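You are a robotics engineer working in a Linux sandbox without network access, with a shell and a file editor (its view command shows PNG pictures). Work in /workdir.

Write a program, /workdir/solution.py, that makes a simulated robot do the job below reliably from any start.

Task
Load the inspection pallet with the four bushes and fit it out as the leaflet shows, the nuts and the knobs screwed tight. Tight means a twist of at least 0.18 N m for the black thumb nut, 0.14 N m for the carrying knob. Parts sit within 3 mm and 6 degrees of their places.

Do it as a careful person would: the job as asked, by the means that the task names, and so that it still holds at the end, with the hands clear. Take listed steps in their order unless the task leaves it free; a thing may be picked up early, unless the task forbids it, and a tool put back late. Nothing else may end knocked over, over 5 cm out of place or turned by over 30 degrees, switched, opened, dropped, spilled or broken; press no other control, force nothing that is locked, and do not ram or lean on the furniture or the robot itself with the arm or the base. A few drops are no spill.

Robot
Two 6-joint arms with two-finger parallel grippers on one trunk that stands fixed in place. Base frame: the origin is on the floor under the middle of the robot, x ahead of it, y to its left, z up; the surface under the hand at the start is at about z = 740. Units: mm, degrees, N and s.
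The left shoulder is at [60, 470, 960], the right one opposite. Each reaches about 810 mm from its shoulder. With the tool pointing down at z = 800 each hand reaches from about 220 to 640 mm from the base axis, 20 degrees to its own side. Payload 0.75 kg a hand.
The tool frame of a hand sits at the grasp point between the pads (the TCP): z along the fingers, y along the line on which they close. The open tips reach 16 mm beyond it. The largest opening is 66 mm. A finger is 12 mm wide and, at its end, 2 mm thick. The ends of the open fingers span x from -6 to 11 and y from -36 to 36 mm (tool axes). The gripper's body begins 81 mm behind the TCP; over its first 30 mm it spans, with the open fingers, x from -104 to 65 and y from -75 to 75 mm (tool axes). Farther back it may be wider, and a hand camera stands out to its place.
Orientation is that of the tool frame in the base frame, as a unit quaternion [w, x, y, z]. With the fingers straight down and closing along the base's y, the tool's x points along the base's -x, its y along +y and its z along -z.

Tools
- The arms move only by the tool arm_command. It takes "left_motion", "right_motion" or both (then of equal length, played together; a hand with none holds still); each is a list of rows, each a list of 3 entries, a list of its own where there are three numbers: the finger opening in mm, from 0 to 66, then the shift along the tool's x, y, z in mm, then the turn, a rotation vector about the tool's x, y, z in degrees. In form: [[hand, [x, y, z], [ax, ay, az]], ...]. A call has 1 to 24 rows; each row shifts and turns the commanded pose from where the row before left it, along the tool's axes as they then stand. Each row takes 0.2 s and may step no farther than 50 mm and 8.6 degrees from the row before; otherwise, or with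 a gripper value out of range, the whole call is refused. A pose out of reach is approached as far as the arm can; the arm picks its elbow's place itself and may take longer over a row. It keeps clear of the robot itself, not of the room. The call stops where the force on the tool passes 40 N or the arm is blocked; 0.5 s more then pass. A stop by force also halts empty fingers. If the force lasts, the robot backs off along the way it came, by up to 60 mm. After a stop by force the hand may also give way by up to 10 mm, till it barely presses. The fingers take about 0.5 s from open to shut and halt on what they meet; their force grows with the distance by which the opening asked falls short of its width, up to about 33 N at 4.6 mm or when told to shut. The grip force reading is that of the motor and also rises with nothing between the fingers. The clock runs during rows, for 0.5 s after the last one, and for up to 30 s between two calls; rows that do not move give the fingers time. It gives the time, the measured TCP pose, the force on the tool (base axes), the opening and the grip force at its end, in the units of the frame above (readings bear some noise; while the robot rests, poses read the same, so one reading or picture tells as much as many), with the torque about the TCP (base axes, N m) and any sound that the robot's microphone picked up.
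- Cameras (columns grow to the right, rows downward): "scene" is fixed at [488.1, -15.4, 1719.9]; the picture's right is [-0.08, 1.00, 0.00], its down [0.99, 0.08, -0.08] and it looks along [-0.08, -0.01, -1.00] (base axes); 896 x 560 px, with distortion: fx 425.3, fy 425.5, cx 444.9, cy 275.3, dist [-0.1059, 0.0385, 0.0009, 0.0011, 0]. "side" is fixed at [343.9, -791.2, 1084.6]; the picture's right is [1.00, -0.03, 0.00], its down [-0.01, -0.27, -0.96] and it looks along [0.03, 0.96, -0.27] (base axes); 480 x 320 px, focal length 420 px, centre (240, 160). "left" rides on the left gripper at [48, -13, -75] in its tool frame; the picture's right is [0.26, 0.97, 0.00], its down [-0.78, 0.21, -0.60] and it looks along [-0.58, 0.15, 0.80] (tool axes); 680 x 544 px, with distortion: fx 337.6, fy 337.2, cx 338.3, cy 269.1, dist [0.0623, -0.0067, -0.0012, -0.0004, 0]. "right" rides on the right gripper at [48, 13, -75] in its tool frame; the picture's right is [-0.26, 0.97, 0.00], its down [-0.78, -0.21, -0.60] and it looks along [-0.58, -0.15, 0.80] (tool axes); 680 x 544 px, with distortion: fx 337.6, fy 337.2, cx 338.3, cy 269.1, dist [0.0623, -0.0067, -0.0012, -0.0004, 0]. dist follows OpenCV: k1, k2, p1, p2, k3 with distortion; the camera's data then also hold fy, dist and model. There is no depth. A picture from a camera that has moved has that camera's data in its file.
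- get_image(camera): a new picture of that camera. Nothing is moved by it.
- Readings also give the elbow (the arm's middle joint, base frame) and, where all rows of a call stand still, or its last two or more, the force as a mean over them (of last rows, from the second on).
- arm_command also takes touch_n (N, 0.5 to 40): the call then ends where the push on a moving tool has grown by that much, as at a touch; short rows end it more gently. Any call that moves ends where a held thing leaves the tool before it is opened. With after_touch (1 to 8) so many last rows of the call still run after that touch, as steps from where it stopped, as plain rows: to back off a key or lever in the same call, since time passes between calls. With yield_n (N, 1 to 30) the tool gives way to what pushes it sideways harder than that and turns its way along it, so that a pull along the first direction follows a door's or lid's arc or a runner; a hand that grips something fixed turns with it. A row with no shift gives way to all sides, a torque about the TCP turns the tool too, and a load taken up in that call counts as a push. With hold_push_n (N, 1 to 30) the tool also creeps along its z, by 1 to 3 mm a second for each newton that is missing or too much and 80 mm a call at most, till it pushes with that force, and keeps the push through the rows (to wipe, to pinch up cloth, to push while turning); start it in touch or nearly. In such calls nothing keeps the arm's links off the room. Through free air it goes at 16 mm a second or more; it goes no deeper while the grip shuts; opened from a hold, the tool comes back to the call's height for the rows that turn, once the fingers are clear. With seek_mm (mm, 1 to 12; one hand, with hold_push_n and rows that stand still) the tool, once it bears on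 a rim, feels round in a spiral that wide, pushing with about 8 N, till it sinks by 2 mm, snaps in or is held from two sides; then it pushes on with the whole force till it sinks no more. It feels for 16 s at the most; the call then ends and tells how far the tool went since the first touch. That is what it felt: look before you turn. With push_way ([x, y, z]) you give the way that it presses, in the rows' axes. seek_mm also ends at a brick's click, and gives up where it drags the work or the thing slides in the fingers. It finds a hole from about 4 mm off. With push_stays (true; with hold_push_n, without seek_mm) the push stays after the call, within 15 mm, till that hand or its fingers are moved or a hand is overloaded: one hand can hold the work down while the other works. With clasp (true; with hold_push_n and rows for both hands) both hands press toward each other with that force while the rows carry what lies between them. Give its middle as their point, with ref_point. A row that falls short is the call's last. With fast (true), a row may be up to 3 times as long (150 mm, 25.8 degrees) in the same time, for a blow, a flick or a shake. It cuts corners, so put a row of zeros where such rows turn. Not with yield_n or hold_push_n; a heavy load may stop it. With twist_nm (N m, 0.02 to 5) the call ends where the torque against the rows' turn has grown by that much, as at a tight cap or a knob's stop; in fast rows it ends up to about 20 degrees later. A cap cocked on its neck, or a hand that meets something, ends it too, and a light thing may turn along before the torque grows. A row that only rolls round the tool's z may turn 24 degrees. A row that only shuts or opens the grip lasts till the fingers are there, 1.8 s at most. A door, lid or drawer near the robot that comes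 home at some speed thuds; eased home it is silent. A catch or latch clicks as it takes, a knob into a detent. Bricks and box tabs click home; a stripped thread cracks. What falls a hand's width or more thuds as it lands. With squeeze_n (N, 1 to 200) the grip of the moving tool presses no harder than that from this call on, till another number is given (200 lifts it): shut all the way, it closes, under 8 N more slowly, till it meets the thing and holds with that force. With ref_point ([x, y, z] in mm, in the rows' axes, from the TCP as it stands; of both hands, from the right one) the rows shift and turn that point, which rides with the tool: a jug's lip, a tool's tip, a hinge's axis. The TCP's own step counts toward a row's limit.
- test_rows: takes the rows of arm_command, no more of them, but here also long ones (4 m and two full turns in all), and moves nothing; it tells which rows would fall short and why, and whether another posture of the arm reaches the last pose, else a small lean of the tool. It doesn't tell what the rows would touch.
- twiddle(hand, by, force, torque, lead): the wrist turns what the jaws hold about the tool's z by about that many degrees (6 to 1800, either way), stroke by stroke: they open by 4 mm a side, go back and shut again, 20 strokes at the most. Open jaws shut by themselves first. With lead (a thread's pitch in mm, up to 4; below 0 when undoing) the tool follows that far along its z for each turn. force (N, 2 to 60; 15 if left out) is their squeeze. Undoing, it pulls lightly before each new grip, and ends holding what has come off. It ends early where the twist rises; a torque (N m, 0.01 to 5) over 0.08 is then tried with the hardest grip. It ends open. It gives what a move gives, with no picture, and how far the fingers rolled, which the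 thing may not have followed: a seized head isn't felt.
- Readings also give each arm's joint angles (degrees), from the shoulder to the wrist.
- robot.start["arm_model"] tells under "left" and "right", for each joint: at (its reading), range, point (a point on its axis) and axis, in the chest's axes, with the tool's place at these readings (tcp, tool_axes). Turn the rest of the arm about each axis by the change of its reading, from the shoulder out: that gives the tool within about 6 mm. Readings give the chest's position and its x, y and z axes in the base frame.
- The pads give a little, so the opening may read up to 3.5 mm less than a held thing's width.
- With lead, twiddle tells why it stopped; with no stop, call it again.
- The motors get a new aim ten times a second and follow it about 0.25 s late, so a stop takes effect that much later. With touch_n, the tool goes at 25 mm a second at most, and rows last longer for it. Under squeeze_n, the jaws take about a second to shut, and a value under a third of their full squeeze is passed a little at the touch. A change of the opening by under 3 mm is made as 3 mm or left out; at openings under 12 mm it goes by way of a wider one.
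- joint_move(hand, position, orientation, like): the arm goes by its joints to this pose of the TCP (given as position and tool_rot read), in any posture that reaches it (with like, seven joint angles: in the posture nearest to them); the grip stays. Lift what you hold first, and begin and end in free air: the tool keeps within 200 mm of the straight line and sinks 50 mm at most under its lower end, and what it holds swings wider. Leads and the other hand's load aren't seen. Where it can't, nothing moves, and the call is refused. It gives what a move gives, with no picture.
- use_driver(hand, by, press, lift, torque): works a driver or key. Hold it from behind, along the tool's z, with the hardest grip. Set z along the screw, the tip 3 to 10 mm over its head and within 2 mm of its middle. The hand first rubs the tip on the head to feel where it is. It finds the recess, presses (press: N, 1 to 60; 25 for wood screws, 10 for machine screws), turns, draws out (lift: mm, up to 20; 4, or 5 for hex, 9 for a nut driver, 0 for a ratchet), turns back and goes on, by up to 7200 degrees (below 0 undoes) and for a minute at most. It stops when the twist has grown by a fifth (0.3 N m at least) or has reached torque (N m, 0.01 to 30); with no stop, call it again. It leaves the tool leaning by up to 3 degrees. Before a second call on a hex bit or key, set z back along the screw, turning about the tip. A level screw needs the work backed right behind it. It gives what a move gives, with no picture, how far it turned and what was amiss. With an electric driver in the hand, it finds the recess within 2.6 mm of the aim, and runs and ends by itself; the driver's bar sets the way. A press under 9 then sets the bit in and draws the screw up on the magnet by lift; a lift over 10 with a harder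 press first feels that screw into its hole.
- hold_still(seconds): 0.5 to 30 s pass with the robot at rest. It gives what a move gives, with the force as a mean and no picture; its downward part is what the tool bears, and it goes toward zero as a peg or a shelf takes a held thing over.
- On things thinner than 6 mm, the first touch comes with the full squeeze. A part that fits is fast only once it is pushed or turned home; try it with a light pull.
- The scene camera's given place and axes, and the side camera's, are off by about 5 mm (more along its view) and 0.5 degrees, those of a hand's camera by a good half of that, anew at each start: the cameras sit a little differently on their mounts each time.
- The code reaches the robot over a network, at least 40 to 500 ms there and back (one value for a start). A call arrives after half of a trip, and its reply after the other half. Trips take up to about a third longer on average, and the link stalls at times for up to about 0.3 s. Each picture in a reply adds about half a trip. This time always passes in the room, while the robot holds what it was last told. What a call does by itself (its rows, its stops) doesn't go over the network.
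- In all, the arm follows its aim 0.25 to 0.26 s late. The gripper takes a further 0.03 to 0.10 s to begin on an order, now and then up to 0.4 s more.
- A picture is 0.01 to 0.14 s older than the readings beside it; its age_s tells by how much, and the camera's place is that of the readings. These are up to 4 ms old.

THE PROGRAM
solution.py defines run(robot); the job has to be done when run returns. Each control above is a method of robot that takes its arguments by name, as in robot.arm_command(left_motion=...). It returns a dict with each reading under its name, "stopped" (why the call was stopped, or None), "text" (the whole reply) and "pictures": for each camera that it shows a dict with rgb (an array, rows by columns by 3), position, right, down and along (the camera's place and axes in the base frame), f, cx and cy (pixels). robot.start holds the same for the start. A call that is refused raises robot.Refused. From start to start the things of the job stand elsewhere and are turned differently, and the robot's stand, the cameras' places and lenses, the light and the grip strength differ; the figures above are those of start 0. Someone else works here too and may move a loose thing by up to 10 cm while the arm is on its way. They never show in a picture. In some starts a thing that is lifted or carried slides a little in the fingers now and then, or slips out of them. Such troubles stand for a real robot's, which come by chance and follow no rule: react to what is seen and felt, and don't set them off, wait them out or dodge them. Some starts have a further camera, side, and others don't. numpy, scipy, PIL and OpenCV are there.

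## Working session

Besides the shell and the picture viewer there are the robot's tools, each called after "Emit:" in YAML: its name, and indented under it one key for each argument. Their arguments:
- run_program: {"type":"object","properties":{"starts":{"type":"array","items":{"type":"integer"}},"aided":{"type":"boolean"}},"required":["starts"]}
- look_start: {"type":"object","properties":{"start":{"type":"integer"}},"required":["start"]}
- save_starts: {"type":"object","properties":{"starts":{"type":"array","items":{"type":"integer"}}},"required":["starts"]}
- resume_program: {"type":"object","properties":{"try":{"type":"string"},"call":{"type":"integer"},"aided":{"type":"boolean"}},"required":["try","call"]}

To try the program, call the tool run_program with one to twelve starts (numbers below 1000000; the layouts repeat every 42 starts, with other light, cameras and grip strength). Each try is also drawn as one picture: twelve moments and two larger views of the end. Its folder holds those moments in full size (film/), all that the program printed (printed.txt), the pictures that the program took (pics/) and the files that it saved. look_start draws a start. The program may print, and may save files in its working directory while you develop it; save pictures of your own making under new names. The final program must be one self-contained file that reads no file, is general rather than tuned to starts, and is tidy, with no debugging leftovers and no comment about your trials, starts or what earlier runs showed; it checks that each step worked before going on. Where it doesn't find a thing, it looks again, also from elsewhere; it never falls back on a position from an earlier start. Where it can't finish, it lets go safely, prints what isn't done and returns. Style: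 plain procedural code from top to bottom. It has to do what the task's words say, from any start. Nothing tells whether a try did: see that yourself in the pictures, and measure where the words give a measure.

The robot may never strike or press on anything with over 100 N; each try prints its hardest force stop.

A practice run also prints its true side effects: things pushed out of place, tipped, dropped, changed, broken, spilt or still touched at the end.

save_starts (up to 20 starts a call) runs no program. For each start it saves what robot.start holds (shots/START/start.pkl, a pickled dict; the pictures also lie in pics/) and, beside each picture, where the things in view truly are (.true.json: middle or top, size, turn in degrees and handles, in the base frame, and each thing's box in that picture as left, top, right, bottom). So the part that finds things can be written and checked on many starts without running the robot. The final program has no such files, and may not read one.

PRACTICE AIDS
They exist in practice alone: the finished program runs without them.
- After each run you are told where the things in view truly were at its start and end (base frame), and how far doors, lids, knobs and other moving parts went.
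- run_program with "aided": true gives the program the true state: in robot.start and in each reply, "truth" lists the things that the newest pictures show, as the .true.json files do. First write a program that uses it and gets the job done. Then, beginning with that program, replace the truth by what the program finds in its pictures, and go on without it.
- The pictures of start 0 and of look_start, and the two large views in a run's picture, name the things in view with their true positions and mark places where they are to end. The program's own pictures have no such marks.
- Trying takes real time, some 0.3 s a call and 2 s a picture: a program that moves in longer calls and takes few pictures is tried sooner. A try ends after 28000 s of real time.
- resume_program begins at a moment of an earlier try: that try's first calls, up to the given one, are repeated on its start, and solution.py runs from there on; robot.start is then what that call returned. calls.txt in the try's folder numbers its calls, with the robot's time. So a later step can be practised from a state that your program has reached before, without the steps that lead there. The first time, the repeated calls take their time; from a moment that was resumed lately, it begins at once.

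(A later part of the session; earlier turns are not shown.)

```bash
cd /workdir; cat src/10_geometry.py src/50_tracking.py src/60_planning.py
```

```text
# ---------------------------------------------------------------- geometry

def turn(vector):
    """Rotation matrix of a rotation vector in degrees."""
    return cv2.Rodrigues(np.radians(np.asarray(vector, float)))[0]


def turn_of(matrix):
    """Rotation vector, in degrees, of a rotation matrix."""
    return Rotation.from_matrix(matrix).as_rotvec(degrees=True)


def frame(position=(0, 0, 0), axes=np.eye(3)):
    pose = np.eye(4)
    pose[:3, :3], pose[:3, 3] = axes, position
    return pose


def upright(x, y, z, yaw=0.0):
    return frame((x, y, z), turn((0, 0, yaw)))


def carry(pose, points):
    return np.asarray(points, float) @ pose[:3, :3].T + pose[:3, 3]


def shifted(pose, by):
    return frame(by) @ pose


def raised(pose, by):
    return shifted(pose, (0, 0, by))


def twist(change, pivot):
    """The motion that turns about the pivot by change[3:] and shifts by change[:3]."""
    axes = turn(change[3:])
    return frame(pivot - axes @ pivot + change[:3], axes)


def twist_of(motion, pivot):
    return np.r_[carry(motion, pivot) - pivot, turn_of(motion[:3, :3])]


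def heading(vector):
    return np.degrees(np.arctan2(vector[1], vector[0]))


def wrapped(angle, period=360.0):
    return (angle + period / 2) % period - period / 2


def tilt_of(pose):
    return np.degrees(np.arccos(np.clip(pose[2, 2], -1, 1)))


def ring(count):
    angle = (np.arange(count) + 0.5) * 2 * np.pi / count
    return np.stack([np.cos(angle), np.sin(angle), 0 * angle], 1)


def tool_axes(yaw, lean):
    """Fingers down, leaning away from the camera's side towards the heading yaw."""
    return turn((0, 0, yaw)) @ turn((0, 180 - lean, 0))


def wrist_of(hand, pose):
    return pose[:3, 3] - WRIST * pose[:3, 2] - SHOULDER[hand]


def joints_of(hand, pose):
    wrist = wrist_of(hand, pose)
    upper, kink = np.hypot(LINK, ELBOW), np.arctan2(ELBOW, LINK)
    bend = np.arccos(np.clip((wrist @ wrist - upper ** 2 - LINK ** 2) / (2 * upper * LINK), -1, 0.995))
    lift = np.arctan2(norm(wrist[:2]), wrist[2]) - np.arctan2(LINK * np.sin(bend), upper + LINK * np.cos(bend))
    q = np.r_[heading(wrist), np.degrees([lift - kink, bend + kink])]
    m = (turn((0, 0, q[0])) @ turn((0, q[1] + q[2], 0))).T @ pose[:3, :3]
    return np.r_[q, np.degrees([np.arctan2(m[1, 2], m[0, 2]), np.arccos(np.clip(m[2, 2], -1, 1)),
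                                np.arctan2(m[2, 1], -m[2, 0])])]


def pose_of(hand, q):
    axes = turn((0, 0, q[0])) @ turn((0, q[1], 0))
    position = SHOULDER[hand] + axes @ (ELBOW, 0, LINK)
    axes = axes @ turn((0, q[2], 0))
    position = position + axes[:, 2] * LINK
    axes = axes @ turn((0, 0, q[3])) @ turn((0, q[4], 0))
    return frame(position + axes[:, 2] * WRIST, axes @ turn((0, 0, q[5])))


# ---------------------------------------------------------------- keeping track of the work

def new_job(robot):
    """All that is known of the arms and the work.

    "errors" holds each arm's joint errors and shift and, last, the pallet's x, y and turn; "spread" is their covariance.
    """
    job = {"robot": robot, "errors": np.zeros(21), "spread": np.diag(([1.5] * 6 + [7, 7, 2]) * 2 + [1, 1, 1]) ** 2.0,
           "loose": [], "fitted": [], "boards": [], "rack": None, "arms": []}
    for first, name in zip((0, 9), HANDS):
        arm = {"robot": robot, "name": name, "first": first, "errors": job["errors"][first:first + 9],
               "opening": 66.0, "held": None, "point": PINCH, "droop": DROOP.copy(), "friction": FRICTION.copy(),
               "looked": np.zeros(6), "mount_share": 0.5, "sighted": False, "astray": False}
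        take_reply(arm, robot.start)
        arm["aim"] = read_pose(arm)
        arm["given_mount"] = arm["mount"] = inv(arm["aim"]) @ view_of(robot.start["pictures"][name])["pose"]
        job["arms"].append(arm)
    return job


def pallet_pose(job):
    x, y, yaw = job["errors"][18:]
    return upright(x, y, DECK, yaw)


def seat_pose(job, seat):
    return pallet_pose(job) @ seat["place"]


def find_mount(arm, picture):
    """Find how the camera sits on the hand from where the fingers show."""
    view = view_of(picture, arm["given_mount"])
    view["rgb"] = np.minimum(view["rgb"], 110)
    fit = best_fit(view, lambda _eye: finger_edges(reading(arm, "opening")), np.eye(4), view["pose"][:3, 3],
                   np.diag([3, 3, 3, 0.3, 0.3, 0.3]) ** 2, view["hidden"], 40, 0.9, (16, 10, 6, 4, 2.5, 2, 2))
    if fit["share"] > arm["mount_share"]:
        arm["mount"], arm["mount_share"] = inv(fit["pose"]) @ arm["given_mount"], fit["share"]


def hand_view(arm):
    """A new picture from the hand's camera, with the fingers marked as hiding the rest."""
    picture = arm["robot"].get_image(camera=arm["name"])["pictures"][arm["name"]]
    if arm["mount_share"] < 0.9 and arm["held"] is None:
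        find_mount(arm, picture)
    view = view_of(picture)
    view["joints"] = joints_of(arm["name"], view["pose"] @ inv(arm["given_mount"]))
    view["pose"] = arm["mount"]
    for side in (1, -1):
        points = finger_points(reading(arm, "opening"), side)
        blot(view["hidden"], view, points[points[:, 2] > -31], 3)
        blot(view["hidden"], view, points[points[:, 2] < -28], 3)
    view["pose"] = true_pose(arm, view["joints"]) @ arm["mount"]
    return view


def track_pallet(job, arm, view, tries=15):
    """Fit the pallet in a hand's picture and learn the arm's errors from it. Tells whether the fit held."""
    hidden, pallet, own = view["hidden"].copy(), pallet_pose(job), slice(arm["first"], arm["first"] + 9)
    for seat in job["fitted"]:
        blot(hidden, view, carry(seat_pose(job, seat), part_points(seat["kind"], 0)), 5)
    if arm["held"]:
        blot(hidden, view, carry(true_pose(arm, view["joints"]) @ arm["held"]["pose"], part_points(arm["held"]["kind"])), 4)
    gone = np.abs(wrapped(view["joints"] - arm["looked"])) @ (1, 1, 0.5, 0.3, 0.5, 0.1)
    growth = np.zeros(21)
    growth[own] = min(0.15 + gone / 40, 1) * np.array([0.1, 0.2, 0.2, 0.3, 0.3, 0.3, 1, 1, 1])
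    growth[18:] = 0.5, 0.5, 0.25
    known = job["spread"] + np.diag(growth ** 2)
    slopes = np.zeros((6, 21))
    slopes[:, own] = -np.hstack([joint_slopes(arm, view["joints"], pallet[:3, 3]), np.eye(6, 3)])
    slopes[(0, 1, 5), (18, 19, 20)] = 1
    best = None
    for nudged in (0, 4):
        known = known + np.diag([0] * 18 + [nudged, nudged, nudged / 2]) ** 2
        spread = slopes @ known @ slopes.T + 1e-4 * np.eye(6)
        fit = best_fit(view, pallet_edges, pallet, pallet[:3, 3], spread, hidden, tries + 8 * nudged, 0.8)
        sound = fit["hits"] >= 22 and fit["share"] >= np.interp(fit["hits"], (25, 60), (0.78, 0.55)) + 0.02 * nudged
        if sound and (best is None or fit["hits"] > 1.15 * best[0]["hits"]):
            best = fit, known, spread
        if sound and fit["share"] >= 0.8:
            break
    if best is None:
        return False
    fit, known, spread = best
    gain = known @ slopes.T @ inv(spread)
    job["errors"] += gain @ fit["change"]
    job["spread"] = known + gain @ (fit["spread"] - spread) @ gain.T
    seen_from = inv(fit["pose"]) @ view["pose"]
    for _ in range(2):
        rest = true_pose(arm, view["joints"]) @ arm["mount"] @ inv(pallet_pose(job) @ seen_from)
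        job["errors"] += gain @ twist_of(rest, pallet[:3, 3])
    view["pose"], arm["looked"] = true_pose(arm, view["joints"]) @ arm["mount"], view["joints"]
    return True


def track_held(arm, view):
    """Measure how the held part sits in the fingers."""
    held = arm["held"]
    kind, in_hand = held["kind"], dict(view, pose=arm["mount"])
    hidden, expected, least = view["hidden"] * (kind == "nut"), held["pose"], 20
    for spread, tries, share in (((1.2, 0.5, 1.2, 1, 1.5, 1), 6, 0.45), ((4, 1, 4, 2, 14, 2), 50, 0.55)):
        fit = best_fit(in_hand, lambda eye: part_edges(kind, eye), expected, PINCH, np.diag(spread) ** 2.0,
                       hidden, tries, 0.8)
        if fit["hits"] >= least and fit["share"] >= share:
            held["pose"], least = fit["pose"], 1.2 * fit["hits"]
        if fit["share"] >= 0.68:
            break
    arm["point"] = carry(held["pose"], (0, 0, PARTS[kind]["foot"]))


def track_part(view, part, across, tries):
    """Fit a standing part near where it is thought to be. Tells whether it was found."""
    kind = part["kind"]
    spread = np.diag([across, across, 0.4 * across + 0.5, 0.4, 0.4, across if kind == "clamp" else 0.1]) ** 2.0
    fit = best_fit(view, lambda eye: part_edges(kind, eye, 0), part["pose"], part["pose"][:3, 3], spread,
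                   view["hidden"], tries, 0.85)
    found = fit["hits"] >= 30 and fit["share"] >= 0.62
    if found:
        height = PARTS[kind]["top"] * 0.6
        part["pose"] = raised(upright(*carry(fit["pose"], (0, 0, height)), heading(fit["pose"][:, 0])), -height)
    return found


def survey(job):
    """With both arms out of the way, find the pallet, the rack, the leaflet and the loose parts from above."""
    for arm in job["arms"]:
        park(arm)
    view = view_of(job["robot"].get_image(camera="scene")["pictures"]["scene"])
    plan = colour_plan(view)
    top = bench_top(plan)
    pallet, score = find_slab(view, plan, PALLET, plan["dark"] & top)
    if score < 0.6:
        raise Trouble("the pallet is not seen")
    labels = [sample(view["rgb"], project(view, carry(pallet, [[(x, side * y, 0) for x in range(-20, 21, 2)]
                                                              for y in range(56, 66)]))).mean() for side in (-1, 1)]
    place = np.r_[pallet[:2, 3], heading(pallet[:, 0]) + 180 * np.argmax(labels)]
    shift = wrapped(place - job["errors"][18:], np.array([1e4, 1e4, 180]))
    if job["rack"] is None:
        job["errors"][18:] = place
    elif norm(shift * (1, 1, 2)) > 12:
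        job["errors"][18:] += shift
        job["spread"][18:, 18:] += np.diag([5, 5, 2]) ** 2
        for arm in job["arms"]:
            arm["sighted"] = False
    on_pallet = slab_mask(pallet, PALLET, 4)
    job["rack"] = find_slab(view, plan, RACK, (plan["dark"] + 2.0 * plan["blue"]) * (top & ~on_pallet))[0]
    on_rack = slab_mask(job["rack"], RACK, 4)
    outlines = find_boards(top & ~plan["bench"] & ~morph(on_pallet | on_rack, cv2.MORPH_DILATE, 8))
    job["boards"] = [foot_of(view, outline) for outline in outlines]
    barred = np.any([outline_mask(outline) for outline in outlines] + [on_pallet, ~morph(top, cv2.MORPH_DILATE, 24)], 0)
    found = find_parts(view, plan, barred, on_rack)
    job["loose"] = [part for kind in PARTS for part in
                    sorted((p for p in found if p["kind"] == kind), key=lambda p: p["doubt"])[:len(PARTS[kind]["seats"])]]
    job["free"] = np.any([morph(plan["bench"], cv2.MORPH_CLOSE, 10)]
                         + [slab_mask(part["pose"], (76, 76)) & top for part in job["loose"]], 0)


def sight_pallet(job, arm):
    """Look at the whole pallet with this hand, which shows the arm's errors."""
    towards = (pallet_pose(job)[:3, 3] - SHOULDER[arm["name"]]) * (1, 1, 0)
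    hits = 0
    for back, height, yaw in ((25, 925, 0), (20, 890, 35), (20, 890, -35), (60, 950, 0)):
        spot = SHOULDER[arm["name"]] + towards / norm(towards) * min(norm(towards) - back, 555)
        travel(arm, frame((spot[0], spot[1], height), tool_axes(heading(towards) + yaw, 0)))
        hits += track_pallet(job, arm, hand_view(arm), 20 if hits else 120)
        if hits == 2:
            arm["sighted"] = True
            return
    raise Trouble(f"the {arm['name']} hand does not see the pallet")


# ---------------------------------------------------------------- choosing hand and grip

def relief_of(job, without):
    """The height of everything on the bench but one part, cell by cell, with a narrow and a wide margin."""
    relief = np.full(GRID.shape[:2], TABLE, np.float32)
    relief[slab_mask(pallet_pose(job), PALLET) | slab_mask(job["rack"], RACK)] = DECK
    shapes = [carry(pallet_pose(job), 4 * ring(8) + (x, y, height)) for x, y, height in STUDS]
    shapes += [carry(seat_pose(job, seat), part_points(seat["kind"])) for seat in job["fitted"] if seat is not without]
    shapes += [carry(part["pose"], part_points(part["kind"])) for part in job["loose"] if part is not without]
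    for points in sorted(shapes, key=lambda p: p[:, 2].max()):
        cv2.fillConvexPoly(relief, cv2.convexHull(cells_of(points).round().astype(np.int32)), points[:, 2].max())
    for foot, width in job["boards"]:
        local = carry(inv(foot), GRID)
        relief = np.maximum(relief, TABLE + np.clip(1.7 * local[..., 0], 0, 320) * (np.abs(local[..., 1]) < width / 2))
    return [cv2.dilate(relief.astype(np.float32), disc(margin)) for margin in (2, 8)]


def grip_pose(pose, height, yaw, lean):
    axes = tool_axes(yaw, lean)
    return frame(carry(pose, (0, 0, height + min(lean / 16, 2.4))) - axes @ PINCH, axes)


def hand_points(arm, width):
    """Points all over the underside of a hand whose fingers open and shut on this width, in the tool frame."""
    rail = [(x, y, z) for x, z in ((-38, -99), (-22, -79), (0, -79), (22, -79), (35, -99)) for y in range(-77, 78, 7)]
    housing = [(x, y, z) for x, z in ((-104, -95), (-85, -103), (-113, -115)) for y in range(-24, 25, 6)]
    camera = [arm["mount"][:3, 3] + (x, y, z) for x, z in ((-4, -6), (7, 4), (18, -8)) for y in range(-12, 13, 4)]
    fingers = [finger_points(opening, side) for opening in (width - 2, width + 12) for side in (1, -1)]
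    return np.vstack(fingers + [rail, housing, camera])


def pose_cost(arm, pose, points, reliefs):
    """How awkward a pose is for the arm, and how near the hand comes to other things there."""
    joints = joints_for(arm, pose)
    if not 29 < joints[2] < 150 or joints[4] < 22 or abs(joints[3]) > 100 or abs(joints[5]) > 150:
        return np.inf
    if joints_for(arm, raised(pose, 40))[2] < 24:
        return np.inf
    points = carry(pose, points)
    hard, soft = ((sample(relief, cells_of(points)[None])[0] - points[:, 2]).max() for relief in reliefs)
    return (max(56 - joints[2], 0) ** 2 / 25 + max(36 - joints[4], 0) + abs(joints[3]) / 20 + abs(joints[5]) / 20
            + np.clip(20 * hard, 0, 60 + max(hard, 0)) + np.clip(2 * soft, 0, 10))


def cost_of(plan):
    return plan["cost"]


def plan_move(arm, kind, source, target, reliefs, sweep=0):
    """The easiest grip by which this arm takes a part from the source to the target and there turns it by sweep."""
    best = {"cost": np.inf}
    for height, across, width, unwelcome in PARTS[kind]["grips"]:
        points = hand_points(arm, width)
        for lean in LEANS:
            cost, yaws = unwelcome + 0.3 * lean + 0.03 * max(lean - 20, 0) ** 2, []
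            for pose in (source, target):
                if cost >= best["cost"]:
                    break
                if kind == "clamp":
                    choices = heading(pose[:, 0]) + across + np.array([0, 180])
                else:
                    choices = heading(pose[:3, 3] - SHOULDER[arm["name"]]) + np.arange(100, -101, -10)
                costs = [pose_cost(arm, grip_pose(pose, height, yaw, lean), points, reliefs) for yaw in choices]
                if pose is target:
                    costs = [max(costs[k:k + sweep // 10 + 1]) for k in range(len(costs) - sweep // 10)]
                cost += min(costs)
                yaws.append(choices[np.argmin(costs)])
            if cost < best["cost"]:
                best = {"cost": cost, "arm": arm, "lean": lean, "height": height, "width": width,
                        "take": yaws[0], "put": yaws[1]}
    return best


def plan_strokes(job, arm, seat, leans):
    """The lean, and the first and last heading, of the longest easy stroke round a threaded part."""
    pose, reliefs = seat_pose(job, seat), relief_of(job, seat)
    height, _, width, _ = PARTS[seat["kind"]]["grips"][0]
    points, best = hand_points(arm, width + 2), {"cost": 0}
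    for lean in leans:
        cost = 0
        for yaw in heading(pose[:3, 3] - SHOULDER[arm["name"]]) + np.arange(150, -151, -5):
            if cost >= 0:
                cost, first = 0, yaw
            cost += pose_cost(arm, grip_pose(pose, height, yaw, lean), points, reliefs) + 0.15 * lean - 40
            best = min(best, {"cost": cost, "arm": arm, "lean": lean, "first": first, "last": yaw}, key=cost_of)
    return best


def bench_stops(job, kind):
    """Free places on the bench near the robot's middle, as seats."""
    room = morph(job["free"] & (relief_of(job, None)[0] <= TABLE), cv2.MORPH_ERODE, 36)
    spots = GRID[room] * (1, 1, 0) + (0, 0, TABLE)
    stops = []
    while len(spots) and len(stops) < 3:
        spot = spots[np.max([norm(spots - SHOULDER[name], axis=1) for name in HANDS], 0).argmin()]
        stops.append({"kind": kind, "place": inv(pallet_pose(job)) @ upright(*spot), "entry": 0})
        spots = spots[norm(spots - spot, axis=1) > 50]
    return stops


def plan_part(job, kind):
    """Which loose part goes to which seat next, by which hand and grip; or where it is set down for the other hand."""
    pegged, sweep = PARTS[kind]["foot"] < 0, 50 if kind in THREADS else 0
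    seats = [seat for seat in job["open"] if seat["kind"] == kind]
    parts = [(part, relief_of(job, part)) for part in job["loose"] if part["kind"] == kind]
    if not parts:
        raise Trouble(f"no loose {kind} is seen")
    handed_on = [each for each in parts if "seat" in each[0]]
    if handed_on:
        parts, seats = handed_on, [handed_on[0][0]["seat"]]
    plans = [[min((dict(plan_move(arm, kind, part["pose"], seat_pose(job, seat), reliefs, sweep), part=part, seat=seat)
                   for arm in job["arms"]), key=cost_of) for part, reliefs in parts] for seat in seats]
    pairs = zip(*linear_sum_assignment([[min(plan["cost"], 100) for plan in row] for row in plans]))
    best = (max if pegged else min)((plans[row][column] for row, column in pairs), key=cost_of)
    if best["cost"] > 50 and not handed_on:
        target = seat_pose(job, best["seat"])
        stops = [seat for seat in seats if seat is not best["seat"]] if pegged else bench_stops(job, kind)
        for (part, reliefs), stop, (arm, other) in product(parts, stops, (job["arms"], job["arms"][::-1])):
            plan = plan_move(arm, kind, part["pose"], seat_pose(job, stop), reliefs)
            if plan["cost"] + 35 < best["cost"]:
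                plan["cost"] += 35 + plan_move(other, kind, seat_pose(job, stop), target, reliefs, sweep)["cost"]
                best = min(best, dict(plan, part=part, seat=stop, then=best.get("then", best["seat"])), key=cost_of)
    if best["cost"] == np.inf:
        raise Trouble(f"no {kind} is within reach")
    return best
```

```bash
cd /workdir; cat src/20_edges.py src/30_bench.py
```

```text
# ---------------------------------------------------------------- fitting shapes to pictures

def view_of(picture, pose=None):
    """A picture with its lens and the camera's pose (columns: right, down, along)."""
    if pose is None:
        pose = frame(picture["position"], np.array([picture[k] for k in ("right", "down", "along")]).T)
    return {"pose": pose, "rgb": cv2.GaussianBlur(picture["rgb"].astype(np.float32), (0, 0), 0.7),
            "focal": np.array([picture["f"], picture.get("fy", picture["f"])]),
            "centre": np.array([picture["cx"], picture["cy"]]), "dist": picture.get("dist", np.zeros(5)),
            "hidden": np.zeros(picture["rgb"].shape[:2], np.uint8)}


def project(view, points):
    local = (np.asarray(points, float) - view["pose"][:3, 3]) @ view["pose"][:3, :3]
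    depth = np.maximum(local[..., 2], 0.55 * np.hypot(local[..., 0], local[..., 1]) + 1e-6)
    x, y = local[..., 0] / depth, local[..., 1] / depth
    k1, k2, p1, p2, k3 = view["dist"]
    r = x * x + y * y
    gain = 1 + r * (k1 + r * (k2 + r * k3))
    bent = np.stack([x * gain + 2 * p1 * x * y + p2 * (r + 2 * x * x),
                     y * gain + 2 * p2 * x * y + p1 * (r + 2 * y * y)], -1)
    return bent * view["focal"] + view["centre"]


def sample(image, pixels, outside=0):
    return cv2.remap(image, pixels.astype(np.float32), None, cv2.INTER_LINEAR,
                     borderMode=cv2.BORDER_CONSTANT, borderValue=outside)


def blot(mask, view, points, margin=2):
    """Mark the outline round the points in the mask."""
    hull = cv2.convexHull(project(view, points).round().astype(np.int32))
    cv2.fillConvexPoly(mask, hull, 255)
    cv2.polylines(mask, [hull], True, 255, 2 * margin)


def edges(points, along, outward, channel, signed=True):
    """Edge samples as rows: point, tangent, outward way, channel that falls outwards, whether it must fall."""
    columns = [np.broadcast_to(np.asarray(c, float), np.shape(points)) for c in (points, along, outward, channel)]
    return np.hstack(columns + [np.full((len(points), 1), float(signed))])


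def circle_edges(centre, radius, channel, count=36, signed=True):
    out = ring(count)
    return edges(centre + radius * out, np.cross((0, 0, 1), out), out, channel, signed)


def line_edges(start, end, outward, channel, count, signed=True):
    way = np.subtract(end, start)
    return edges(start + np.outer((np.arange(count) + 0.5) / count, way), way / norm(way), outward, channel, signed)


def flank_edges(foot, radius, height, eye, channel, count):
    """The two flanks of an upright cylinder as the eye sees them."""
    towards = (eye - foot) * (1, 1, 0)
    far = max(norm(towards), radius + 0.1)
    sides = []
    for sign in (1, -1):
        out = turn((0, 0, sign * np.degrees(np.arccos(radius / far)))) @ towards / max(norm(towards), 1e-6)
        sides.append(line_edges(foot + radius * out, foot + radius * out + (0, 0, height), out, channel, count))
    return np.vstack(sides)


def moved_edges(pose, model):
    axes = pose[:3, :3].T
    return np.hstack([carry(pose, model[:, :3]), model[:, 3:6] @ axes, model[:, 6:9] @ axes, model[:, 9:]])


def solid(kind, points):
    """Whether points, in the part's frame, lie inside it."""
    if kind == "clamp":
        return (np.abs(points - (0, 0, 5)) < (24.7, 8.7, 4.8)).all(-1)
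    radius, height = np.array(PROFILE[kind]).T
    return norm(points[..., :2], axis=-1) < np.interp(points[..., 2], height, radius, left=0, right=0) - 0.15


def unblocked(kind, model, eye, outline):
    """The samples that the part itself does not hide; with outline, only those on its silhouette."""
    rays = eye - model[:, :3]
    rays /= norm(rays, axis=1)[:, None]
    steps = np.geomspace(1.0, 40, 16)
    steps = np.r_[steps, -steps] if outline else steps
    return model[~solid(kind, model[:, None, :3] + steps[:, None] * rays[:, None]).any(1)]


def part_edges(kind, eye, lowest=-99):
    """The edges of a part that show from the eye, both in the part's frame."""
    up = np.array([0.0, 0.0, 1.0])
    outline, inner = [], []
    if kind == "clamp":
        for sign in (1, -1):
            for z in (0.2, 9.8):
                outline.append(line_edges((-22, 8.8 * sign, z), (22, 8.8 * sign, z), (0, sign, z - 5), RED, 24))
                outline.append(line_edges((24.8 * sign, -6.5, z), (24.8 * sign, 6.5, z), (sign, 0, z - 5), RED, 14))
        inner.append(circle_edges(9.8 * up, BORE["clamp"], -RED, 28))
    elif kind == "ball":
        towards = eye - BALL_Z * up
        far = norm(towards)
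        facing = Rotation.align_vectors([towards], [up])[0].as_matrix()
        limb = circle_edges(up * BALL_R ** 2 / far, BALL_R * np.sqrt(1 - (BALL_R / far) ** 2), LIGHT, 56, lowest == 0)
        outline.append(moved_edges(frame(BALL_Z * up, facing), limb))
        radius, height = PROFILE[kind][4]
        inner.append(circle_edges(height * up, radius, LIGHT, 44, lowest == 0))
        inner.append(circle_edges(0 * up, radius, LIGHT, 36, signed=False))
        if lowest < 0:
            radius, height = PROFILE[kind][1]
            outline.append(circle_edges(height * up, radius, LIGHT, 28, signed=False))
    elif kind == "bush":
        inner.append(circle_edges(21.9 * up, 21.9, LIGHT, 72, signed=False))
        inner.append(circle_edges(22 * up, BORE["bush"], -LIGHT, 40))
        outline.append(circle_edges(0.1 * up, 21.9, LIGHT, 72, signed=False))
    else:
        channel = {"mandrel": BLUE, "knob": YELLOW, "nut": -LIGHT}[kind]
        profile = [step for step in PROFILE[kind] if step[1] >= max(lowest, 0)]
        for radius, height in profile:
            outline.append(circle_edges(height * up, radius, channel, int(4 * radius)))
        for (radius, low), (next_radius, high) in zip(profile, profile[1:]):
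            if radius == next_radius:
                outline.append(flank_edges(low * up, radius, high - low, eye, channel, int(0.7 * (high - low)) + 1))
        if kind == "nut":
            inner.append(circle_edges(14 * up, BORE["nut"], -LIGHT, 24))
        else:
            inner += [circle_edges(profile[i][1] * up, profile[i][0], LIGHT, 36, signed=False)
                      for i in ((-1, -4) if kind == "mandrel" else (-1, -2))]
    seen = [unblocked(kind, np.vstack(group), eye, group is outline) for group in (outline, inner) if group]
    if outline and kind != "ball":
        rim = seen[0]
        across = np.cross(rim[:, 3:6], eye - rim[:, :3])
        middle = (0, 0, 5) if kind == "clamp" else rim[:, :3] * up
        rim[:, 6:9] = across * np.sign((across * (rim[:, :3] - middle)).sum(1))[:, None] / norm(across, axis=1)[:, None]
    return np.vstack(seen)


def edge_pixels(view, model, hidden):
    """Where the samples fall in the picture, their outward normals there and whether they can be seen."""
    at = project(view, model[:, :3])
    along = project(view, model[:, :3] + 0.1 * model[:, 3:6]) - at
    normal = along[:, ::-1] * (1, -1) / (norm(along, axis=1)[:, None] + 1e-12)
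    normal *= np.sign(((project(view, model[:, :3] + 0.1 * model[:, 6:9]) - at) * normal).sum(1))[:, None]
    inside = ((at > 4) & (at < np.array(hidden.shape[::-1]) - 5)).all(1)
    return at, normal, inside & (sample(hidden, at[None], 255)[0] == 0)


def find_edges(view, model, at, normal, reach, hidden):
    """For each sample, the offset along its normal of the likeliest edge within reach, and its strength."""
    steps = np.arange(-reach - 1.5, reach + 1.6, 0.5)
    line = at[:, None] + steps[:, None] * normal[:, None]
    side = (normal[:, ::-1] * (1, -1))[:, None]
    line = np.clip(line, 1, np.array(hidden.shape[::-1]) - 2)
    colours = sum(sample(view["rgb"], line + k * side) for k in (-1, 0, 1)) / 3
    change = colours[:, :-2] - colours[:, 2:]
    fall = np.where(model[:, 12:] > 0, (change * model[:, None, 9:12]).sum(-1), np.sqrt((change ** 2).mean(-1)))
    before, here, after = fall[:, :-2], fall[:, 1:-1], fall[:, 2:]
    peak = (here >= before) & (here > after) & (sample(hidden, line[:, 2:-2], 255) == 0)
    merit = peak * np.maximum(here, 0) / (np.abs(here) + 8) * np.exp(-0.5 * (steps[2:-2] / reach) ** 2)
    pick = np.arange(len(at)), merit.argmax(1)
    fine = 0.25 * (before[pick] - after[pick]) / np.minimum(before[pick] - 2 * here[pick] + after[pick], -1e-6)
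    return steps[2:-2][pick[1]] + np.clip(fine, -0.5, 0.5), here[pick] * peak[pick]


def fit_edges(view, shape, pose, pivot, spread, hidden, change=np.zeros(6), reaches=(9, 6, 4, 2.5, 2, 2)):
    """Move a shape from its expected pose onto the edges in the picture.

    shape(eye) gives the samples in the shape's frame; spread is the covariance of the twist about the pivot.
    """
    prior = inv(spread)
    result = {"pose": pose, "change": change, "spread": spread, "hits": 0, "share": 0.0, "merit": -1e9}
    for reach in reaches:
        now = twist(change, pivot) @ pose
        model = moved_edges(now, shape(carry(inv(now), view["pose"][:3, 3])))
        if len(model) < 12:
            return result
        at, normal, seen = edge_pixels(view, model, hidden)
        if seen.sum() < 12:
            return result
        model, at, normal = model[seen], at[seen], normal[seen]
        offset, strength = find_edges(view, model, at, normal, reach, hidden)
        slope = np.stack([((project(view, model[:, :3] + 0.05 * e) - at) * normal).sum(1) / 0.05
                          for e in np.eye(3)], 1)
        slope = np.hstack([slope, np.radians(np.cross(model[:, :3] - pivot - change[:3], slope))])
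        trust = np.clip((strength - 1.0) / 4, 0, 1)
        step = np.zeros(6)
        for scale in (1.0, 0.5, 0.3, 0.25):
            miss = offset - slope @ step
            weight = trust / (1 + (miss / (scale * reach)) ** 2) ** 2 / max(0.8, 0.3 * reach) ** 2
            knowledge = (slope.T * weight) @ slope + prior
            step = np.linalg.solve(knowledge, slope.T @ (weight * offset) - prior @ change)
        change = change + step
    hits = (np.abs(offset - slope @ step) < 1.0) & (strength > 2.0)
    return {"pose": twist(change, pivot) @ pose, "change": change, "spread": inv(knowledge),
            "marks": (at + offset[:, None] * normal, hits, at, normal),  # DBG
            "hits": int(hits.sum()), "share": hits.mean(), "merit": hits.sum() - 0.5 * change @ prior @ change}


def best_fit(view, shape, pose, pivot, spread, hidden, tries, enough, reaches=(9, 6, 4, 2.5, 2, 2)):
    """The best of several fits begun at scattered poses; ends early once enough of the samples lie on edges."""
    begins = np.random.default_rng(0).multivariate_normal(np.zeros(6), spread, tries)
    begins *= np.linspace(0, 1.2, tries)[:, None] ** 0.5
    best = None
    for count, begin in enumerate(begins):
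        fit = fit_edges(view, shape, pose, pivot, spread, hidden, begin, reaches)
        if best is None or fit["merit"] > best["merit"]:
            best = fit
        if best["share"] >= enough and count >= tries // 5:
            break
    return best


def finger_edges(opening):
    """The outline of the two fingers, in the tool frame."""
    lines = []
    for side in (1, -1):
        def corner(x, y, z):
            return np.array([x, side * (opening / 2 + y), z])
        lines += [line_edges(corner(-19.8, 5.04, -34.5), corner(-2.84, 0.28, 12.7), (-1, -side, 0), -LIGHT, 24),
                  line_edges(corner(-0.8, 0, TIP_Z), corner(7, 0, TIP_Z), (0, 0, 1), -LIGHT, 10),
                  line_edges(corner(8.4, 2.75, 13.7), corner(14.4, 15.9, -16.4), (1, side, 0), -LIGHT, 24)]
    return np.vstack(lines)


def finger_points(opening, side):
    """Points all over the edges of one finger, in the tool frame."""
    heights = np.arange(TIP_Z, -66, -3.0)
    back, front, inner, outer = (np.interp(-heights, -FINGER[:, 0], column) for column in FINGER[:, 1:].T)
    return np.vstack([np.stack([x, side * (opening / 2 + y), heights], 1)
                      for x in np.linspace(back, front, 6) for y in (inner, (inner + outer) / 2, outer)])


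def part_points(kind, lowest=-99):
    """Points all round a part, in its own frame."""
    if kind == "clamp":
        return np.array([(x, y, z) for x in range(-25, 26, 5) for y in (-9, 0, 9) for z in (0, 10)], float)
    return np.vstack([radius * ring(16) + (0, 0, height) for radius, height in PROFILE[kind] if height >= lowest])


def pallet_edges(_eye):
    """The rim of the pallet's top and of its holes."""
    lines = [circle_edges((x, y, 0), radius, LIGHT, 24)
             for holes, radius in ((MANDREL_HOLES, 6.5), (BALL_HOLES, 5.45)) for x, y in holes]
    for sign in (1, -1):
        lines.append(line_edges((-113, 69.1 * sign, 0), (113, 69.1 * sign, 0), (0, sign, 0), -LIGHT, 70))
        lines.append(line_edges((117.1 * sign, -65, 0), (117.1 * sign, 65, 0), (sign, 0, 0), -LIGHT, 42))
    return np.vstack(lines)


# ---------------------------------------------------------------- finding things on the bench

CELL, PLAN_Z = 2.0, 755.0
GRID = np.stack(np.meshgrid(np.arange(160, 960, CELL), np.arange(-800, 600, CELL), [PLAN_Z], indexing="ij"), -1)[:, :, 0]


def cells_of(points):
    """Column and row of points in the plan of the bench."""
    return (np.asarray(points, float)[..., 1::-1] - GRID[0, 0, 1::-1]) / CELL


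def disc(radius):
    return cv2.getStructuringElement(cv2.MORPH_ELLIPSE, (2 * int(round(radius / CELL)) + 1,) * 2)


def morph(mask, operation, radius):
    return cv2.morphologyEx(mask.astype(np.uint8), operation, disc(radius)) > 0


def at_height(view, cell, height):
    """The point at this height that the plan shows in the cell."""
    eye = view["pose"][:3, 3]
    point = GRID[0, 0] + (CELL * cell[1], CELL * cell[0], 0)
    return eye + (point - eye) * (height - eye[2]) / (PLAN_Z - eye[2])


def colour_plan(view):
    """The bench from above, sorted into masks by colour; colours are judged against the green bench top."""
    pixels = project(view, GRID)
    seen = morph(sample(view["hidden"], pixels, 255) == 0, cv2.MORPH_ERODE, 4)
    level = np.log(sample(view["rgb"], pixels) + 8)
    tint = cv2.blur(level @ (-0.5, 1, -0.5), (3, 3))
    tint -= np.percentile(cv2.medianBlur(tint.astype(np.float32), 5)[seen], 88)
    bench = morph(seen & (np.abs(tint) < 0.02), cv2.MORPH_OPEN, 8)
    for _ in range(2):
        sums = cv2.resize(np.dstack([level, np.ones_like(tint)]) * bench[..., None], None, fx=0.25, fy=0.25,
                          interpolation=cv2.INTER_AREA)
        sums = cv2.GaussianBlur(sums, (0, 0), 5) + 0.05 * cv2.GaussianBlur(sums, (0, 0), 15) + 1e-3 * sums.mean((0, 1))
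        excess = level - cv2.resize(sums[..., :3] / (sums[..., 3:] + 1e-12), tint.shape[::-1])
        bench = morph(seen & (np.abs(tint) < 0.025) & (np.abs(excess[..., 1] + 0.1) < 0.3), cv2.MORPH_OPEN, 4)
    red = seen & (excess @ RED > 0.5)
    blue = seen & (excess @ BLUE > 0.35)
    yellow = seen & (excess @ YELLOW > 0.3) & (tint > 0.03)
    plain = seen & ~red & ~blue & ~yellow
    return {"bench": bench, "seen": seen, "shade": excess.mean(2) * seen, "red": red, "blue": blue, "yellow": yellow,
            "white": plain & (excess[..., 0] > 0.2), "dark": plain & (tint + 0.04 * excess[..., 1] < -0.05) & (excess[..., 1] < 0)}


def outline_mask(contour):
    return cv2.fillPoly(np.zeros(GRID.shape[:2], np.uint8), [np.round(contour).astype(np.int32)], 1) > 0


def contours_of(mask):
    return cv2.findContours(mask.astype(np.uint8), cv2.RETR_EXTERNAL, cv2.CHAIN_APPROX_NONE)[0]


def slab_mask(pose, size, margin=0.0):
    return outline_mask(cells_of(carry(pose, (np.r_[size, 0] / 2 + margin) * np.sign(ring(4)))))


def bench_top(plan):
    """The bench with all that stands on it."""
    wide = [c for c in contours_of(morph(plan["bench"], cv2.MORPH_CLOSE, 14)) if cv2.contourArea(c) * CELL ** 2 > 30000]
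    return outline_mask(cv2.convexHull(np.vstack(wide))) if wide else plan["bench"]


def find_slab(view, plan, size, matter):
    """The pose of a plate of this size that has bench top round it, and how well it matches (up to 1)."""
    inside = cv2.blur(matter.astype(np.float32) - plan["bench"], (3, 3))
    outside = cv2.blur(plan["bench"].astype(np.float32), (3, 3))
    box = (np.array(size) / CELL).astype(int) | 1
    best = (-1.0, None)
    for angle in np.arange(-90, 90, 1.5):
        warp = cv2.getRotationMatrix2D(np.array(inside.shape[::-1]) / 2, angle, 1) + [(0, 0, 0), (0, 0, 150)]
        within, around = (cv2.warpAffine(image, warp, (700, 700)) for image in (inside, outside))
        band = (cv2.boxFilter(around, -1, box + 10, normalize=False)
                - cv2.boxFilter(around, -1, box, normalize=False)) / ((box + 10).prod() - box.prod())
        _, score, _, cell = cv2.minMaxLoc(0.65 * cv2.blur(within, box) + 0.35 * band)
        if score > best[0]:
            middle = at_height(view, cv2.invertAffineTransform(warp) @ (*cell, 1), (TABLE + DECK) / 2)
            best = score, upright(middle[0], middle[1], DECK, -90 - angle)
    return best[1], best[0]


def find_boards(matter):
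    """The outlines of large things, such as the leaflet."""
    return [cv2.convexHull(c)[:, 0] for c in contours_of(morph(morph(matter, cv2.MORPH_CLOSE, 2), cv2.MORPH_OPEN, 34))
            if cv2.contourArea(c) * CELL ** 2 > 9000]


def foot_of(view, outline):
    """The side of an outline that faces the robot: a pose at its middle, x pointing inwards, and its width."""
    corners = np.array([at_height(view, c, TABLE) for c in cv2.approxPolyDP(outline, 2, True)[:, 0]])
    best = (-np.inf,)
    for one, other in zip(corners, np.roll(corners, 1, 0)):
        inwards = np.cross((0, 0, 1), other - one)
        inwards *= np.sign(inwards @ (corners.mean(0) - one))
        if inwards[0] > best[0]:
            best = inwards[0], upright(*(one + other) / 2, heading(inwards)), norm(inwards) + 60
    return best[1:]


def find_parts(view, plan, barred, on_rack):
    """Blobs that have the colour and size of a part, each with its kind, its pose and a measure of doubt."""
    found = []
    for kind, (colour, least, most, width, height) in LOOKS.items():
        mask = plan[colour] & ~barred
        if colour in ("white", "dark"):
            filled = cv2.drawContours(np.zeros(mask.shape, np.uint8),
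                                      [c for c in contours_of(mask) if len(c) < 200], -1, 1, -1) > 0
            mask = morph((mask | filled) & (on_rack == (kind == "ball")), cv2.MORPH_OPEN, 4 if kind == "ball" else 8)
        for contour in contours_of(mask):
            moments = cv2.moments(contour)
            area = (moments["m00"] + len(contour) / 2) * CELL ** 2
            sides = (np.sort(cv2.minAreaRect(contour)[1]) + 1) * CELL
            if not least < area < most or abs(sides[0] - width) > 9 or sides[1] > 70:
                continue
            cell = np.array([moments["m10"], moments["m01"]]) / moments["m00"]
            yaw = 90 - np.degrees(0.5 * np.arctan2(2 * moments["mu11"], moments["mu20"] - moments["mu02"]))

            def around(image, radius):
                return sample(image.astype(np.float32), (cell + ring(24)[:, :2] * radius / CELL)[None])[0]

            doubt = abs(sides[0] - width) / 8 + 1 - around(plan["bench"] | on_rack, sides[1] / 2 + 9).mean()
            if kind == "bush":
                doubt += 2 * np.clip(0.3 - around(plan["shade"], 16).min() + around(plan["shade"], 5).max(), 0, 1)
            if kind == "nut" and around(plan["bench"], 22).mean() < 0.4:
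                continue
            ground = DECK - 1 if around(on_rack, 0).any() else TABLE
            x, y, _ = at_height(view, cell, ground + height)
            found.append({"kind": kind, "pose": upright(x, y, ground, yaw), "doubt": doubt})
    return found
```

```bash
cd /workdir; cat dev/debug.py; cat build.py; sed -n '/screwing/,$p' src_021/70_handling.py; nproc; free -g
```

```text
# ======== development wrappers (never in the final file)
import builtins, pickle, time as _time, glob as _glob, traceback as _tb, os as _os
np.set_printoptions(suppress=True, linewidth=220, precision=2)
D = {'n': 0, 'job': None, 'pic': 0, 't0': _time.time(), 'truth': None}
def log(*a):
    with open('log.txt', 'a') as f: builtins.print(*a, file=f)
def _extra(r):
    return [l for l in r['text'].split('\n') if l and not l.startswith(('left_', 'right_', 'chest', 'time')) and 'allow' not in l]
class _Robot:
    def __init__(s, r): s.r = r; s.start = r.start; s.Refused = r.Refused; D['time'] = r.start['time']
    def __getattr__(s, k):
        def f(**kw):
            r = getattr(s.r, k)(**kw); D['n'] += 1
            if 'time' in r: D['time'] = r['time']
            if r.get('truth'): D['truth'] = r['truth']
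            if k != 'get_image' and (_extra(r) or r.get('stopped')): log('   !', D['n'], k, r.get('stopped'), _extra(r)); D['bad'] = D.get('bad', 0) + 1
            if D.get('bad', 0) > 15 or D['n'] > int(OPT.get('cap', 1800)): raise SystemError('bad')
            return r
        return f
def _wrap(name):
    def deco(f):
        old = globals()[name]; globals()[name] = lambda *a, **k: f(old, *a, **k)
    return deco
def truth_near(job, seat):
    T = D['truth']
    if not T: return ''
    D['pal'] = next((t for t in T if 'pallet' in t['name']), D.get('pal'))
    if not D['pal']: return ''
    p = D['pal']; yaw = job['errors'][20] + wrapped(p['yaw'] - job['errors'][20], 180)
    back = inv(upright(*p['centre'][:2], DECK, yaw)); out = []
    for kind in [seat['kind']] + ['clamp'] * (seat['kind'] == 'nut'):
        c = [(np.r_[carry(back, t['centre'])[:2], t['foot_top_z'][0] - DECK - PARTS[kind]['foot']] - seat['place'][:3, 3], t) for t in T if kind in t['name']]
        if c and min(norm(e[0]) for e in c) < 40:
            d, t = min(c, key=lambda e: norm(e[0])); out.append('TRUE %s yaw %.0f tilt %s' % (d.round(1), wrapped(t['yaw'] - yaw), t.get('tilt')) if not out else 'cl %.0f' % wrapped(t['yaw'] - yaw - 90, 180))
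    return ' '.join(out) + ' pal %.0f %.0f %.0f' % (*p['centre'][:2], p['yaw'])
def state(arm):
    return 'F %s T %s g %.1f/%.0f' % (reading(arm, 'ft_force'), reading(arm, 'wrist_torque'), reading(arm, 'opening'), reading(arm, 'grip_force'))
@_wrap('follow')
def _(old, arm, path, learn=True, *k):
    b = arm['joints']; pa = np.maximum(path, LEAST_JOINTS); A = aims_for(arm, pa); d0 = arm['droop'].copy()
    try: return old(arm, path, learn, *k)
    finally:
        with open('moves.pkl', 'ab') as f: pickle.dump(dict(n=D['n'], hand=arm['name'], learn=learn, begin=b, path=pa[-4:], count=len(pa), aim=A[-1], rest=pa[-1] - d0, end=arm['joints'], F=reading(arm, 'ft_force'), T=reading(arm, 'wrist_torque')), f)
        g = true_pose(arm, path[-1]); t = true_pose(arm)
        log('  go' if learn else '  push', D['n'], arm['name'][0], carry(g, arm['point']).round(1), 'miss', miss_of(arm, g), 'rot %.1f' % norm(turn_of(g[:3, :3] @ t[:3, :3].T)), state(arm), '|', arm['droop'], '%.2f' % arm['friction'][1], arm['joints'].round(), len(path))
@_wrap('set_grip')
def _(old, arm, o):
    old(arm, o); log('  grip', D['n'], o, state(arm))
@_wrap('hand_view')
def _(old, arm):
    v = old(arm); v['tag'] = '%04d' % D['n']; v['im'] = (255 * (v['rgb'] / 255) ** .7).astype(np.uint8); D['arm'] = arm; return v
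@_wrap('best_fit')
def _(old, view, shape, pose, pivot, spread, hidden, *a, **k):
    r = old(view, shape, pose, pivot, spread, hidden, *a, **k)
    who = [f.name for f in _tb.extract_stack() if f.name not in ('_', '<lambda>')][-1]
    log('   fit', D['n'], who, r['change'], 'hits', r['hits'], 'share %.2f' % r['share'], 'sd', np.sqrt(np.diag(r['spread'])))
    if 'im' in view:
        if 'marks' in r:
            for p, h in zip(r['marks'][2], r['marks'][1]): cv2.circle(view['im'], tuple(p.round().astype(int).tolist()), 1, (0, 255, 0) if h else (255, 0, 255), -1)
        cv2.imwrite('o%s.jpg' % view['tag'], view['im'][..., ::-1])
        with open('fits.pkl', 'ab') as f:
            pickle.dump(dict(n=D['n'], who=who, kind=D.get('kind'), cam=view['pose'], mount=D['arm']['mount'], hand=D['arm']['name'], opening=float(reading(D['arm'], 'opening')), prior=pose, pose=r['pose'], share=r['share'], hits=r['hits']), f)
    return r
@_wrap('track_held')
def _(old, arm, view):
    r = old(arm, view); h = arm['held']; w = true_pose(arm) @ h['pose']; l = inv(pallet_pose(D['job'])) @ w
    log('   held', h['kind'], 'grip pt', carry(h['pose'], (0, 0, h['height'])), 'axis', np.degrees(np.arcsin(h['pose'][:2, 2])), 'on pallet', l[:3, 3], 'tilt %.1f' % tilt_of(l)); return r
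@_wrap('track_pallet')
def _(old, job, arm, *a, **k):
    D['job'] = job; b = inv(pallet_pose(job)) @ true_pose(arm); r = old(job, arm, *a, **k); c = inv(pallet_pose(job)) @ true_pose(arm)
    log('   pallet', r, 'moved', twist_of(c @ inv(b), carry(b, arm['point'])), 'point', carry(c, arm['point']), '|', arm['errors'], job['errors'][18:]); return r
@_wrap('track_part')
def _(old, view, part, *a, **k):
    r = old(view, part, *a, **k); log('   part', part['kind'], r, part['pose'][:3, 3], 'on pallet', (inv(pallet_pose(D['job'])) @ part['pose'])[:3, 3]); return r
@_wrap('plan_part')
def _(old, job, kind, *a):
    t = _time.time(); p = old(job, kind, *a); D['kind'] = kind
    log('SPLAN', D['n'], kind, 'RELAY' * ('then' in p), p['width'], p['arm']['name'], 'cost %.0f lean %d take %.0f put %.0f' % (p['cost'], p['lean'], p['take'], p['put']), p['part']['pose'][:3, 3].round(), '->', p['seat']['place'][:3, 3], '%.1fs' % (_time.time() - t)); return p
@_wrap('survey')
def _(old, job, *a):
    D['job'] = job; r = old(job, *a); log('SURVEY', D['n'], job['errors'][18:], [(p['kind'], p['pose'][:2, 3].round().tolist(), round(float(p.get('doubt', 0)), 1)) for p in job['loose']], [(f[:2, 3].round(), round(heading(f[:, 0])), round(w)) for f, w in job['boards']]); return r
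def _save(job):
    j = dict(job, robot=None, arms=[dict(a, robot=None, reply={k: v for k, v in a['reply'].items() if k != 'pictures'}) for a in job['arms']])
    pickle.dump(j, open('job_%04d.pkl' % D['n'], 'wb')) if not any(a['held'] for a in job['arms']) else 0
@_wrap('fit_next')
def _(old, job, *a):
    _save(job); log('STEP', D['n'], job['open'][0]['kind'], 'sim %.0f real %.0f' % (D['time'], _time.time() - D['t0']))
    if job['open'][0]['kind'] == OPT.get('stop'): raise SystemError('stop')
    return old(job, *a)
@_wrap('begin')
def _(old, robot):
    if robot.start['time'] < 1 or not OPT.get('resume'):
        job = old(robot)
        if 'only' in OPT: job['open'] = [s for s in job['open'] if s['kind'] in OPT['only']]
        return job
    job = pickle.load(open(OPT['resume'], 'rb')); job['robot'] = robot; D['job'] = job; D['n'] = int(OPT['resume'][-8:-4])
    for a in job['arms']: a.update(robot=robot, reply=robot.start, errors=job['errors'][a['first']:a['first'] + 9])
    return job
@_wrap('run')
def _(old, robot):
    try: (globals().get('experiment') or old)(_Robot(robot))
    except SystemError: pass
    except Exception: log(_tb.format_exc()); builtins.print(_tb.format_exc()[-400:])
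    log('END', D['n'], 'sim %.0f real %.0f' % (D['time'], _time.time() - D['t0']))
import glob,sys
src=''.join(open(f).read() for f in sorted(glob.glob('/workdir/src/[0-9]*.py')))
if sys.argv[1:]==['final']:
    src=''.join(l for l in src.splitlines(True) if not l.rstrip().endswith('# DBG'))
else:
    opt=dict(a.split('=') for a in sys.argv[1:])
    src+='\nOPT = %r\n'%opt+open('/workdir/dev/debug.py').read()
    if 'exp' in opt: src+=open('/workdir/dev/'+opt['exp']).read()
compile(src,'solution.py','exec');open('/workdir/solution.py','w').write(src);print(len(src.splitlines()),'lines')
# ---------------------------------------------------------------- screwing

def stance(arm):
    """The heading and the lean of the tool."""
    pose = true_pose(arm)
    ahead = heading(pose[:3, 3] - SHOULDER[arm["name"]])
    return np.array([ahead + wrapped(heading(pose[:, 1]) - 90 - ahead), -np.degrees(np.arcsin(pose[2, 0]))])


def felt_twist(arm):
    """The twist about the upright that the wrist's last motor works against."""
    axis = true_pose(arm)[:3, 2]
    return reading(arm, "wrist_torque") @ axis / axis[2]


def stroke(arm, centre, angle, step, push=0.0):
    """Turn what the fingers hold clockwise about the upright through the centre, following the thread down."""
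    begin, whole = true_pose(arm), np.array([0, 0, -PITCH * angle / 360, 0, 0, -angle])
    shares = np.linspace(0, 1, int(angle / step) + 2)[1:]
    follow(arm, [joints_for(arm, twist(whole * share, centre) @ begin) for share in shares], 0, push)


def start_thread(job, arm, seat):
    """Turn the held part on its stud and tell, by a light pull, whether the thread has taken."""
    yaw, lean = stance(arm)
    last = plan_strokes(job, arm, seat, [max(lean, 0)])[2]
    stroke(arm, working_point(arm), max(yaw - last, 50), 4, 3.0)
    log('S first', D['n'], yaw - last, state(arm), truth_near(job, seat))  # DBG
    before = working_point(arm)[2]
    follow(arm, [fine_joints(arm, (0, 0, 5))], 0)
    log('S pull', D['n'], working_point(arm)[2] - before, state(arm), truth_near(job, seat))  # DBG
    return working_point(arm)[2] - before < 2.5


def regrip(job, arm, seat, part, goal):
    """Swing the open fingers back round a threaded part to this heading and lean, look at it and grip it again."""
    height, _, width, _ = PARTS[part["kind"]]["grips"][0]
    count = int(np.abs(goal - stance(arm)).max() / (8 - goal[1] / 20)) + 2
    way = [stance(arm)] + list(np.linspace(stance(arm), goal, count))
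    follow(arm, [joints_for(arm, grip_pose(part["pose"], height + 6, *each)) for each in way])
    view = hand_view(arm)
    track_pallet(job, arm, view)
    part["pose"] = raised(seat_pose(job, seat), part["above"])
    if track_part(view, part, 1.5, 6):
        part["above"] = np.clip((part["above"] + (part["pose"] - seat_pose(job, seat))[2, 3]) / 2, 0, seat["entry"])
    settle(arm, grip_pose(part["pose"], height, *goal), 1.2)
    set_grip(arm, 0)
    if not -4.5 < reading(arm, "opening") - width < 2:
        raise Trouble(f"the fingers did not close on the {part['kind']}")


def screw_down(job, arm, seat):
    kind = seat["kind"]
    lean, first, last = plan_strokes(job, arm, seat, LEANS)
    log('S strokes', lean, first - last)  # DBG
    part = {"kind": kind, "above": THREADS[kind]["start"], "pose": raised(seat_pose(job, seat), THREADS[kind]["start"])}
    pieces = int((first - last) / 130) + 1
    turned, firm = 0, False
    while not firm:
        if turned > 360 * 12:
            raise Trouble(f"the {kind} does not tighten")
        regrip(job, arm, seat, part, (first, lean))
        for _ in range(pieces):
            stroke(arm, part["pose"][:3, 3], (first - last) / pieces, 8 - lean / 20)
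            turned += (first - last) / pieces
            log('S run', D['n'], round(turned), 'tw %.2f' % felt_twist(arm), 'above %.1f' % part['above'], state(arm), truth_near(job, seat))  # DBG
            if felt_twist(arm) > 0.08:
                stroke(arm, part["pose"][:3, 3], 4, 1)
                firm = felt_twist(arm) > 0.08
                if firm:
                    break
        set_grip(arm, PARTS[kind]["grips"][0][2] + 14)
    for _ in range(3):
        regrip(job, arm, seat, part, ((first + last) / 2 + 15, lean))
        for _ in range(4):
            stroke(arm, part["pose"][:3, 3], 8, 0.4)
            twists = [felt_twist(arm)]
            for _ in range(2):
                take_reply(arm, job["robot"].hold_still(seconds=0.5))
                twists.append(felt_twist(arm))
            log('S tight', D['n'], np.array(twists), state(arm), truth_near(job, seat))  # DBG
        set_grip(arm, PARTS[kind]["grips"][0][2] + 14)
2
               total        used        free      shared  buff/cache   available
Mem:               3           0           3           0           0           3
Swap:              0           0           0
```

```bash
cd /workdir; ls runs | tail -15 | tr '\n' ' '; echo; for d in runs/021*; do echo $d; grep -h 'S tight' $d/log.txt | grep ' cl ' | awk 'NR%12==1||NR%12==0' | sed 's/F \[.*g / g /' | cut -c1-150; done 2>/dev/null | head -50; ls runs/021* | grep -v '^o0\|^o1\|^job' | head -12
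```

```text
020_start44 020_start6 021_start1 021_start13 021_start14 021_start17 021_start2 021_start35 021_start37 021_start6 022_start13 022_start2 022_start35 022_start37 022_start6 
runs/021_start1
S tight 752 [0.08 0.07 0.1 ]  g 24.8/33 TRUE [ 0.4 -0.5  0. ] yaw -125 tilt 0 cl -90 pal 457 6 -81
S tight 797 [0.12 0.09 0.07]  g 24.7/33 TRUE [ 0.4 -0.5  0. ] yaw -137 tilt 0 cl -90 pal 457 6 -81
runs/021_start13
S tight 517 [0.09 0.06 0.11]  g 24.6/32 TRUE [-1.  -0.1  0. ] yaw -25 tilt 0 cl -90 pal 496 -84 -87
S tight 560 [0.23 0.22 0.16]  g 24.6/32 TRUE [ 0.  -0.2  0. ] yaw -36 tilt 0 cl -90 pal 495 -84 -87
runs/021_start14
runs/021_start17
runs/021_start2
runs/021_start35
S tight 583 [0.07 0.04 0.05]  g 24.9/33 TRUE [-0.  0.  3.] yaw 1 tilt 0 cl 89 pal 452 -219 -90
S tight 628 [-0.05 -0.03 -0.02]  g 24.6/33 TRUE [-0.  0.  3.] yaw -88 tilt 0 cl 89 pal 452 -219 -90
runs/021_start37
runs/021_start6
S tight 762 [0.28 0.15 0.1 ]  g 24.6/33 TRUE [0.4 0.2 0. ] yaw -173 tilt 0 cl -88 pal 496 -90 -80
S tight 808 [0.16 0.14 0.17]  g 24.6/32 TRUE [ 0.2 -0.8  0. ] yaw 174 tilt 0 cl -87 pal 496 -90 -80
runs/021_start1:
calls.txt
film
film.png
fits.pkl
log.txt
moves.pkl
o2001.jpg
o2003.jpg
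o2012.jpg
o2014.jpg
o2019.jpg
```

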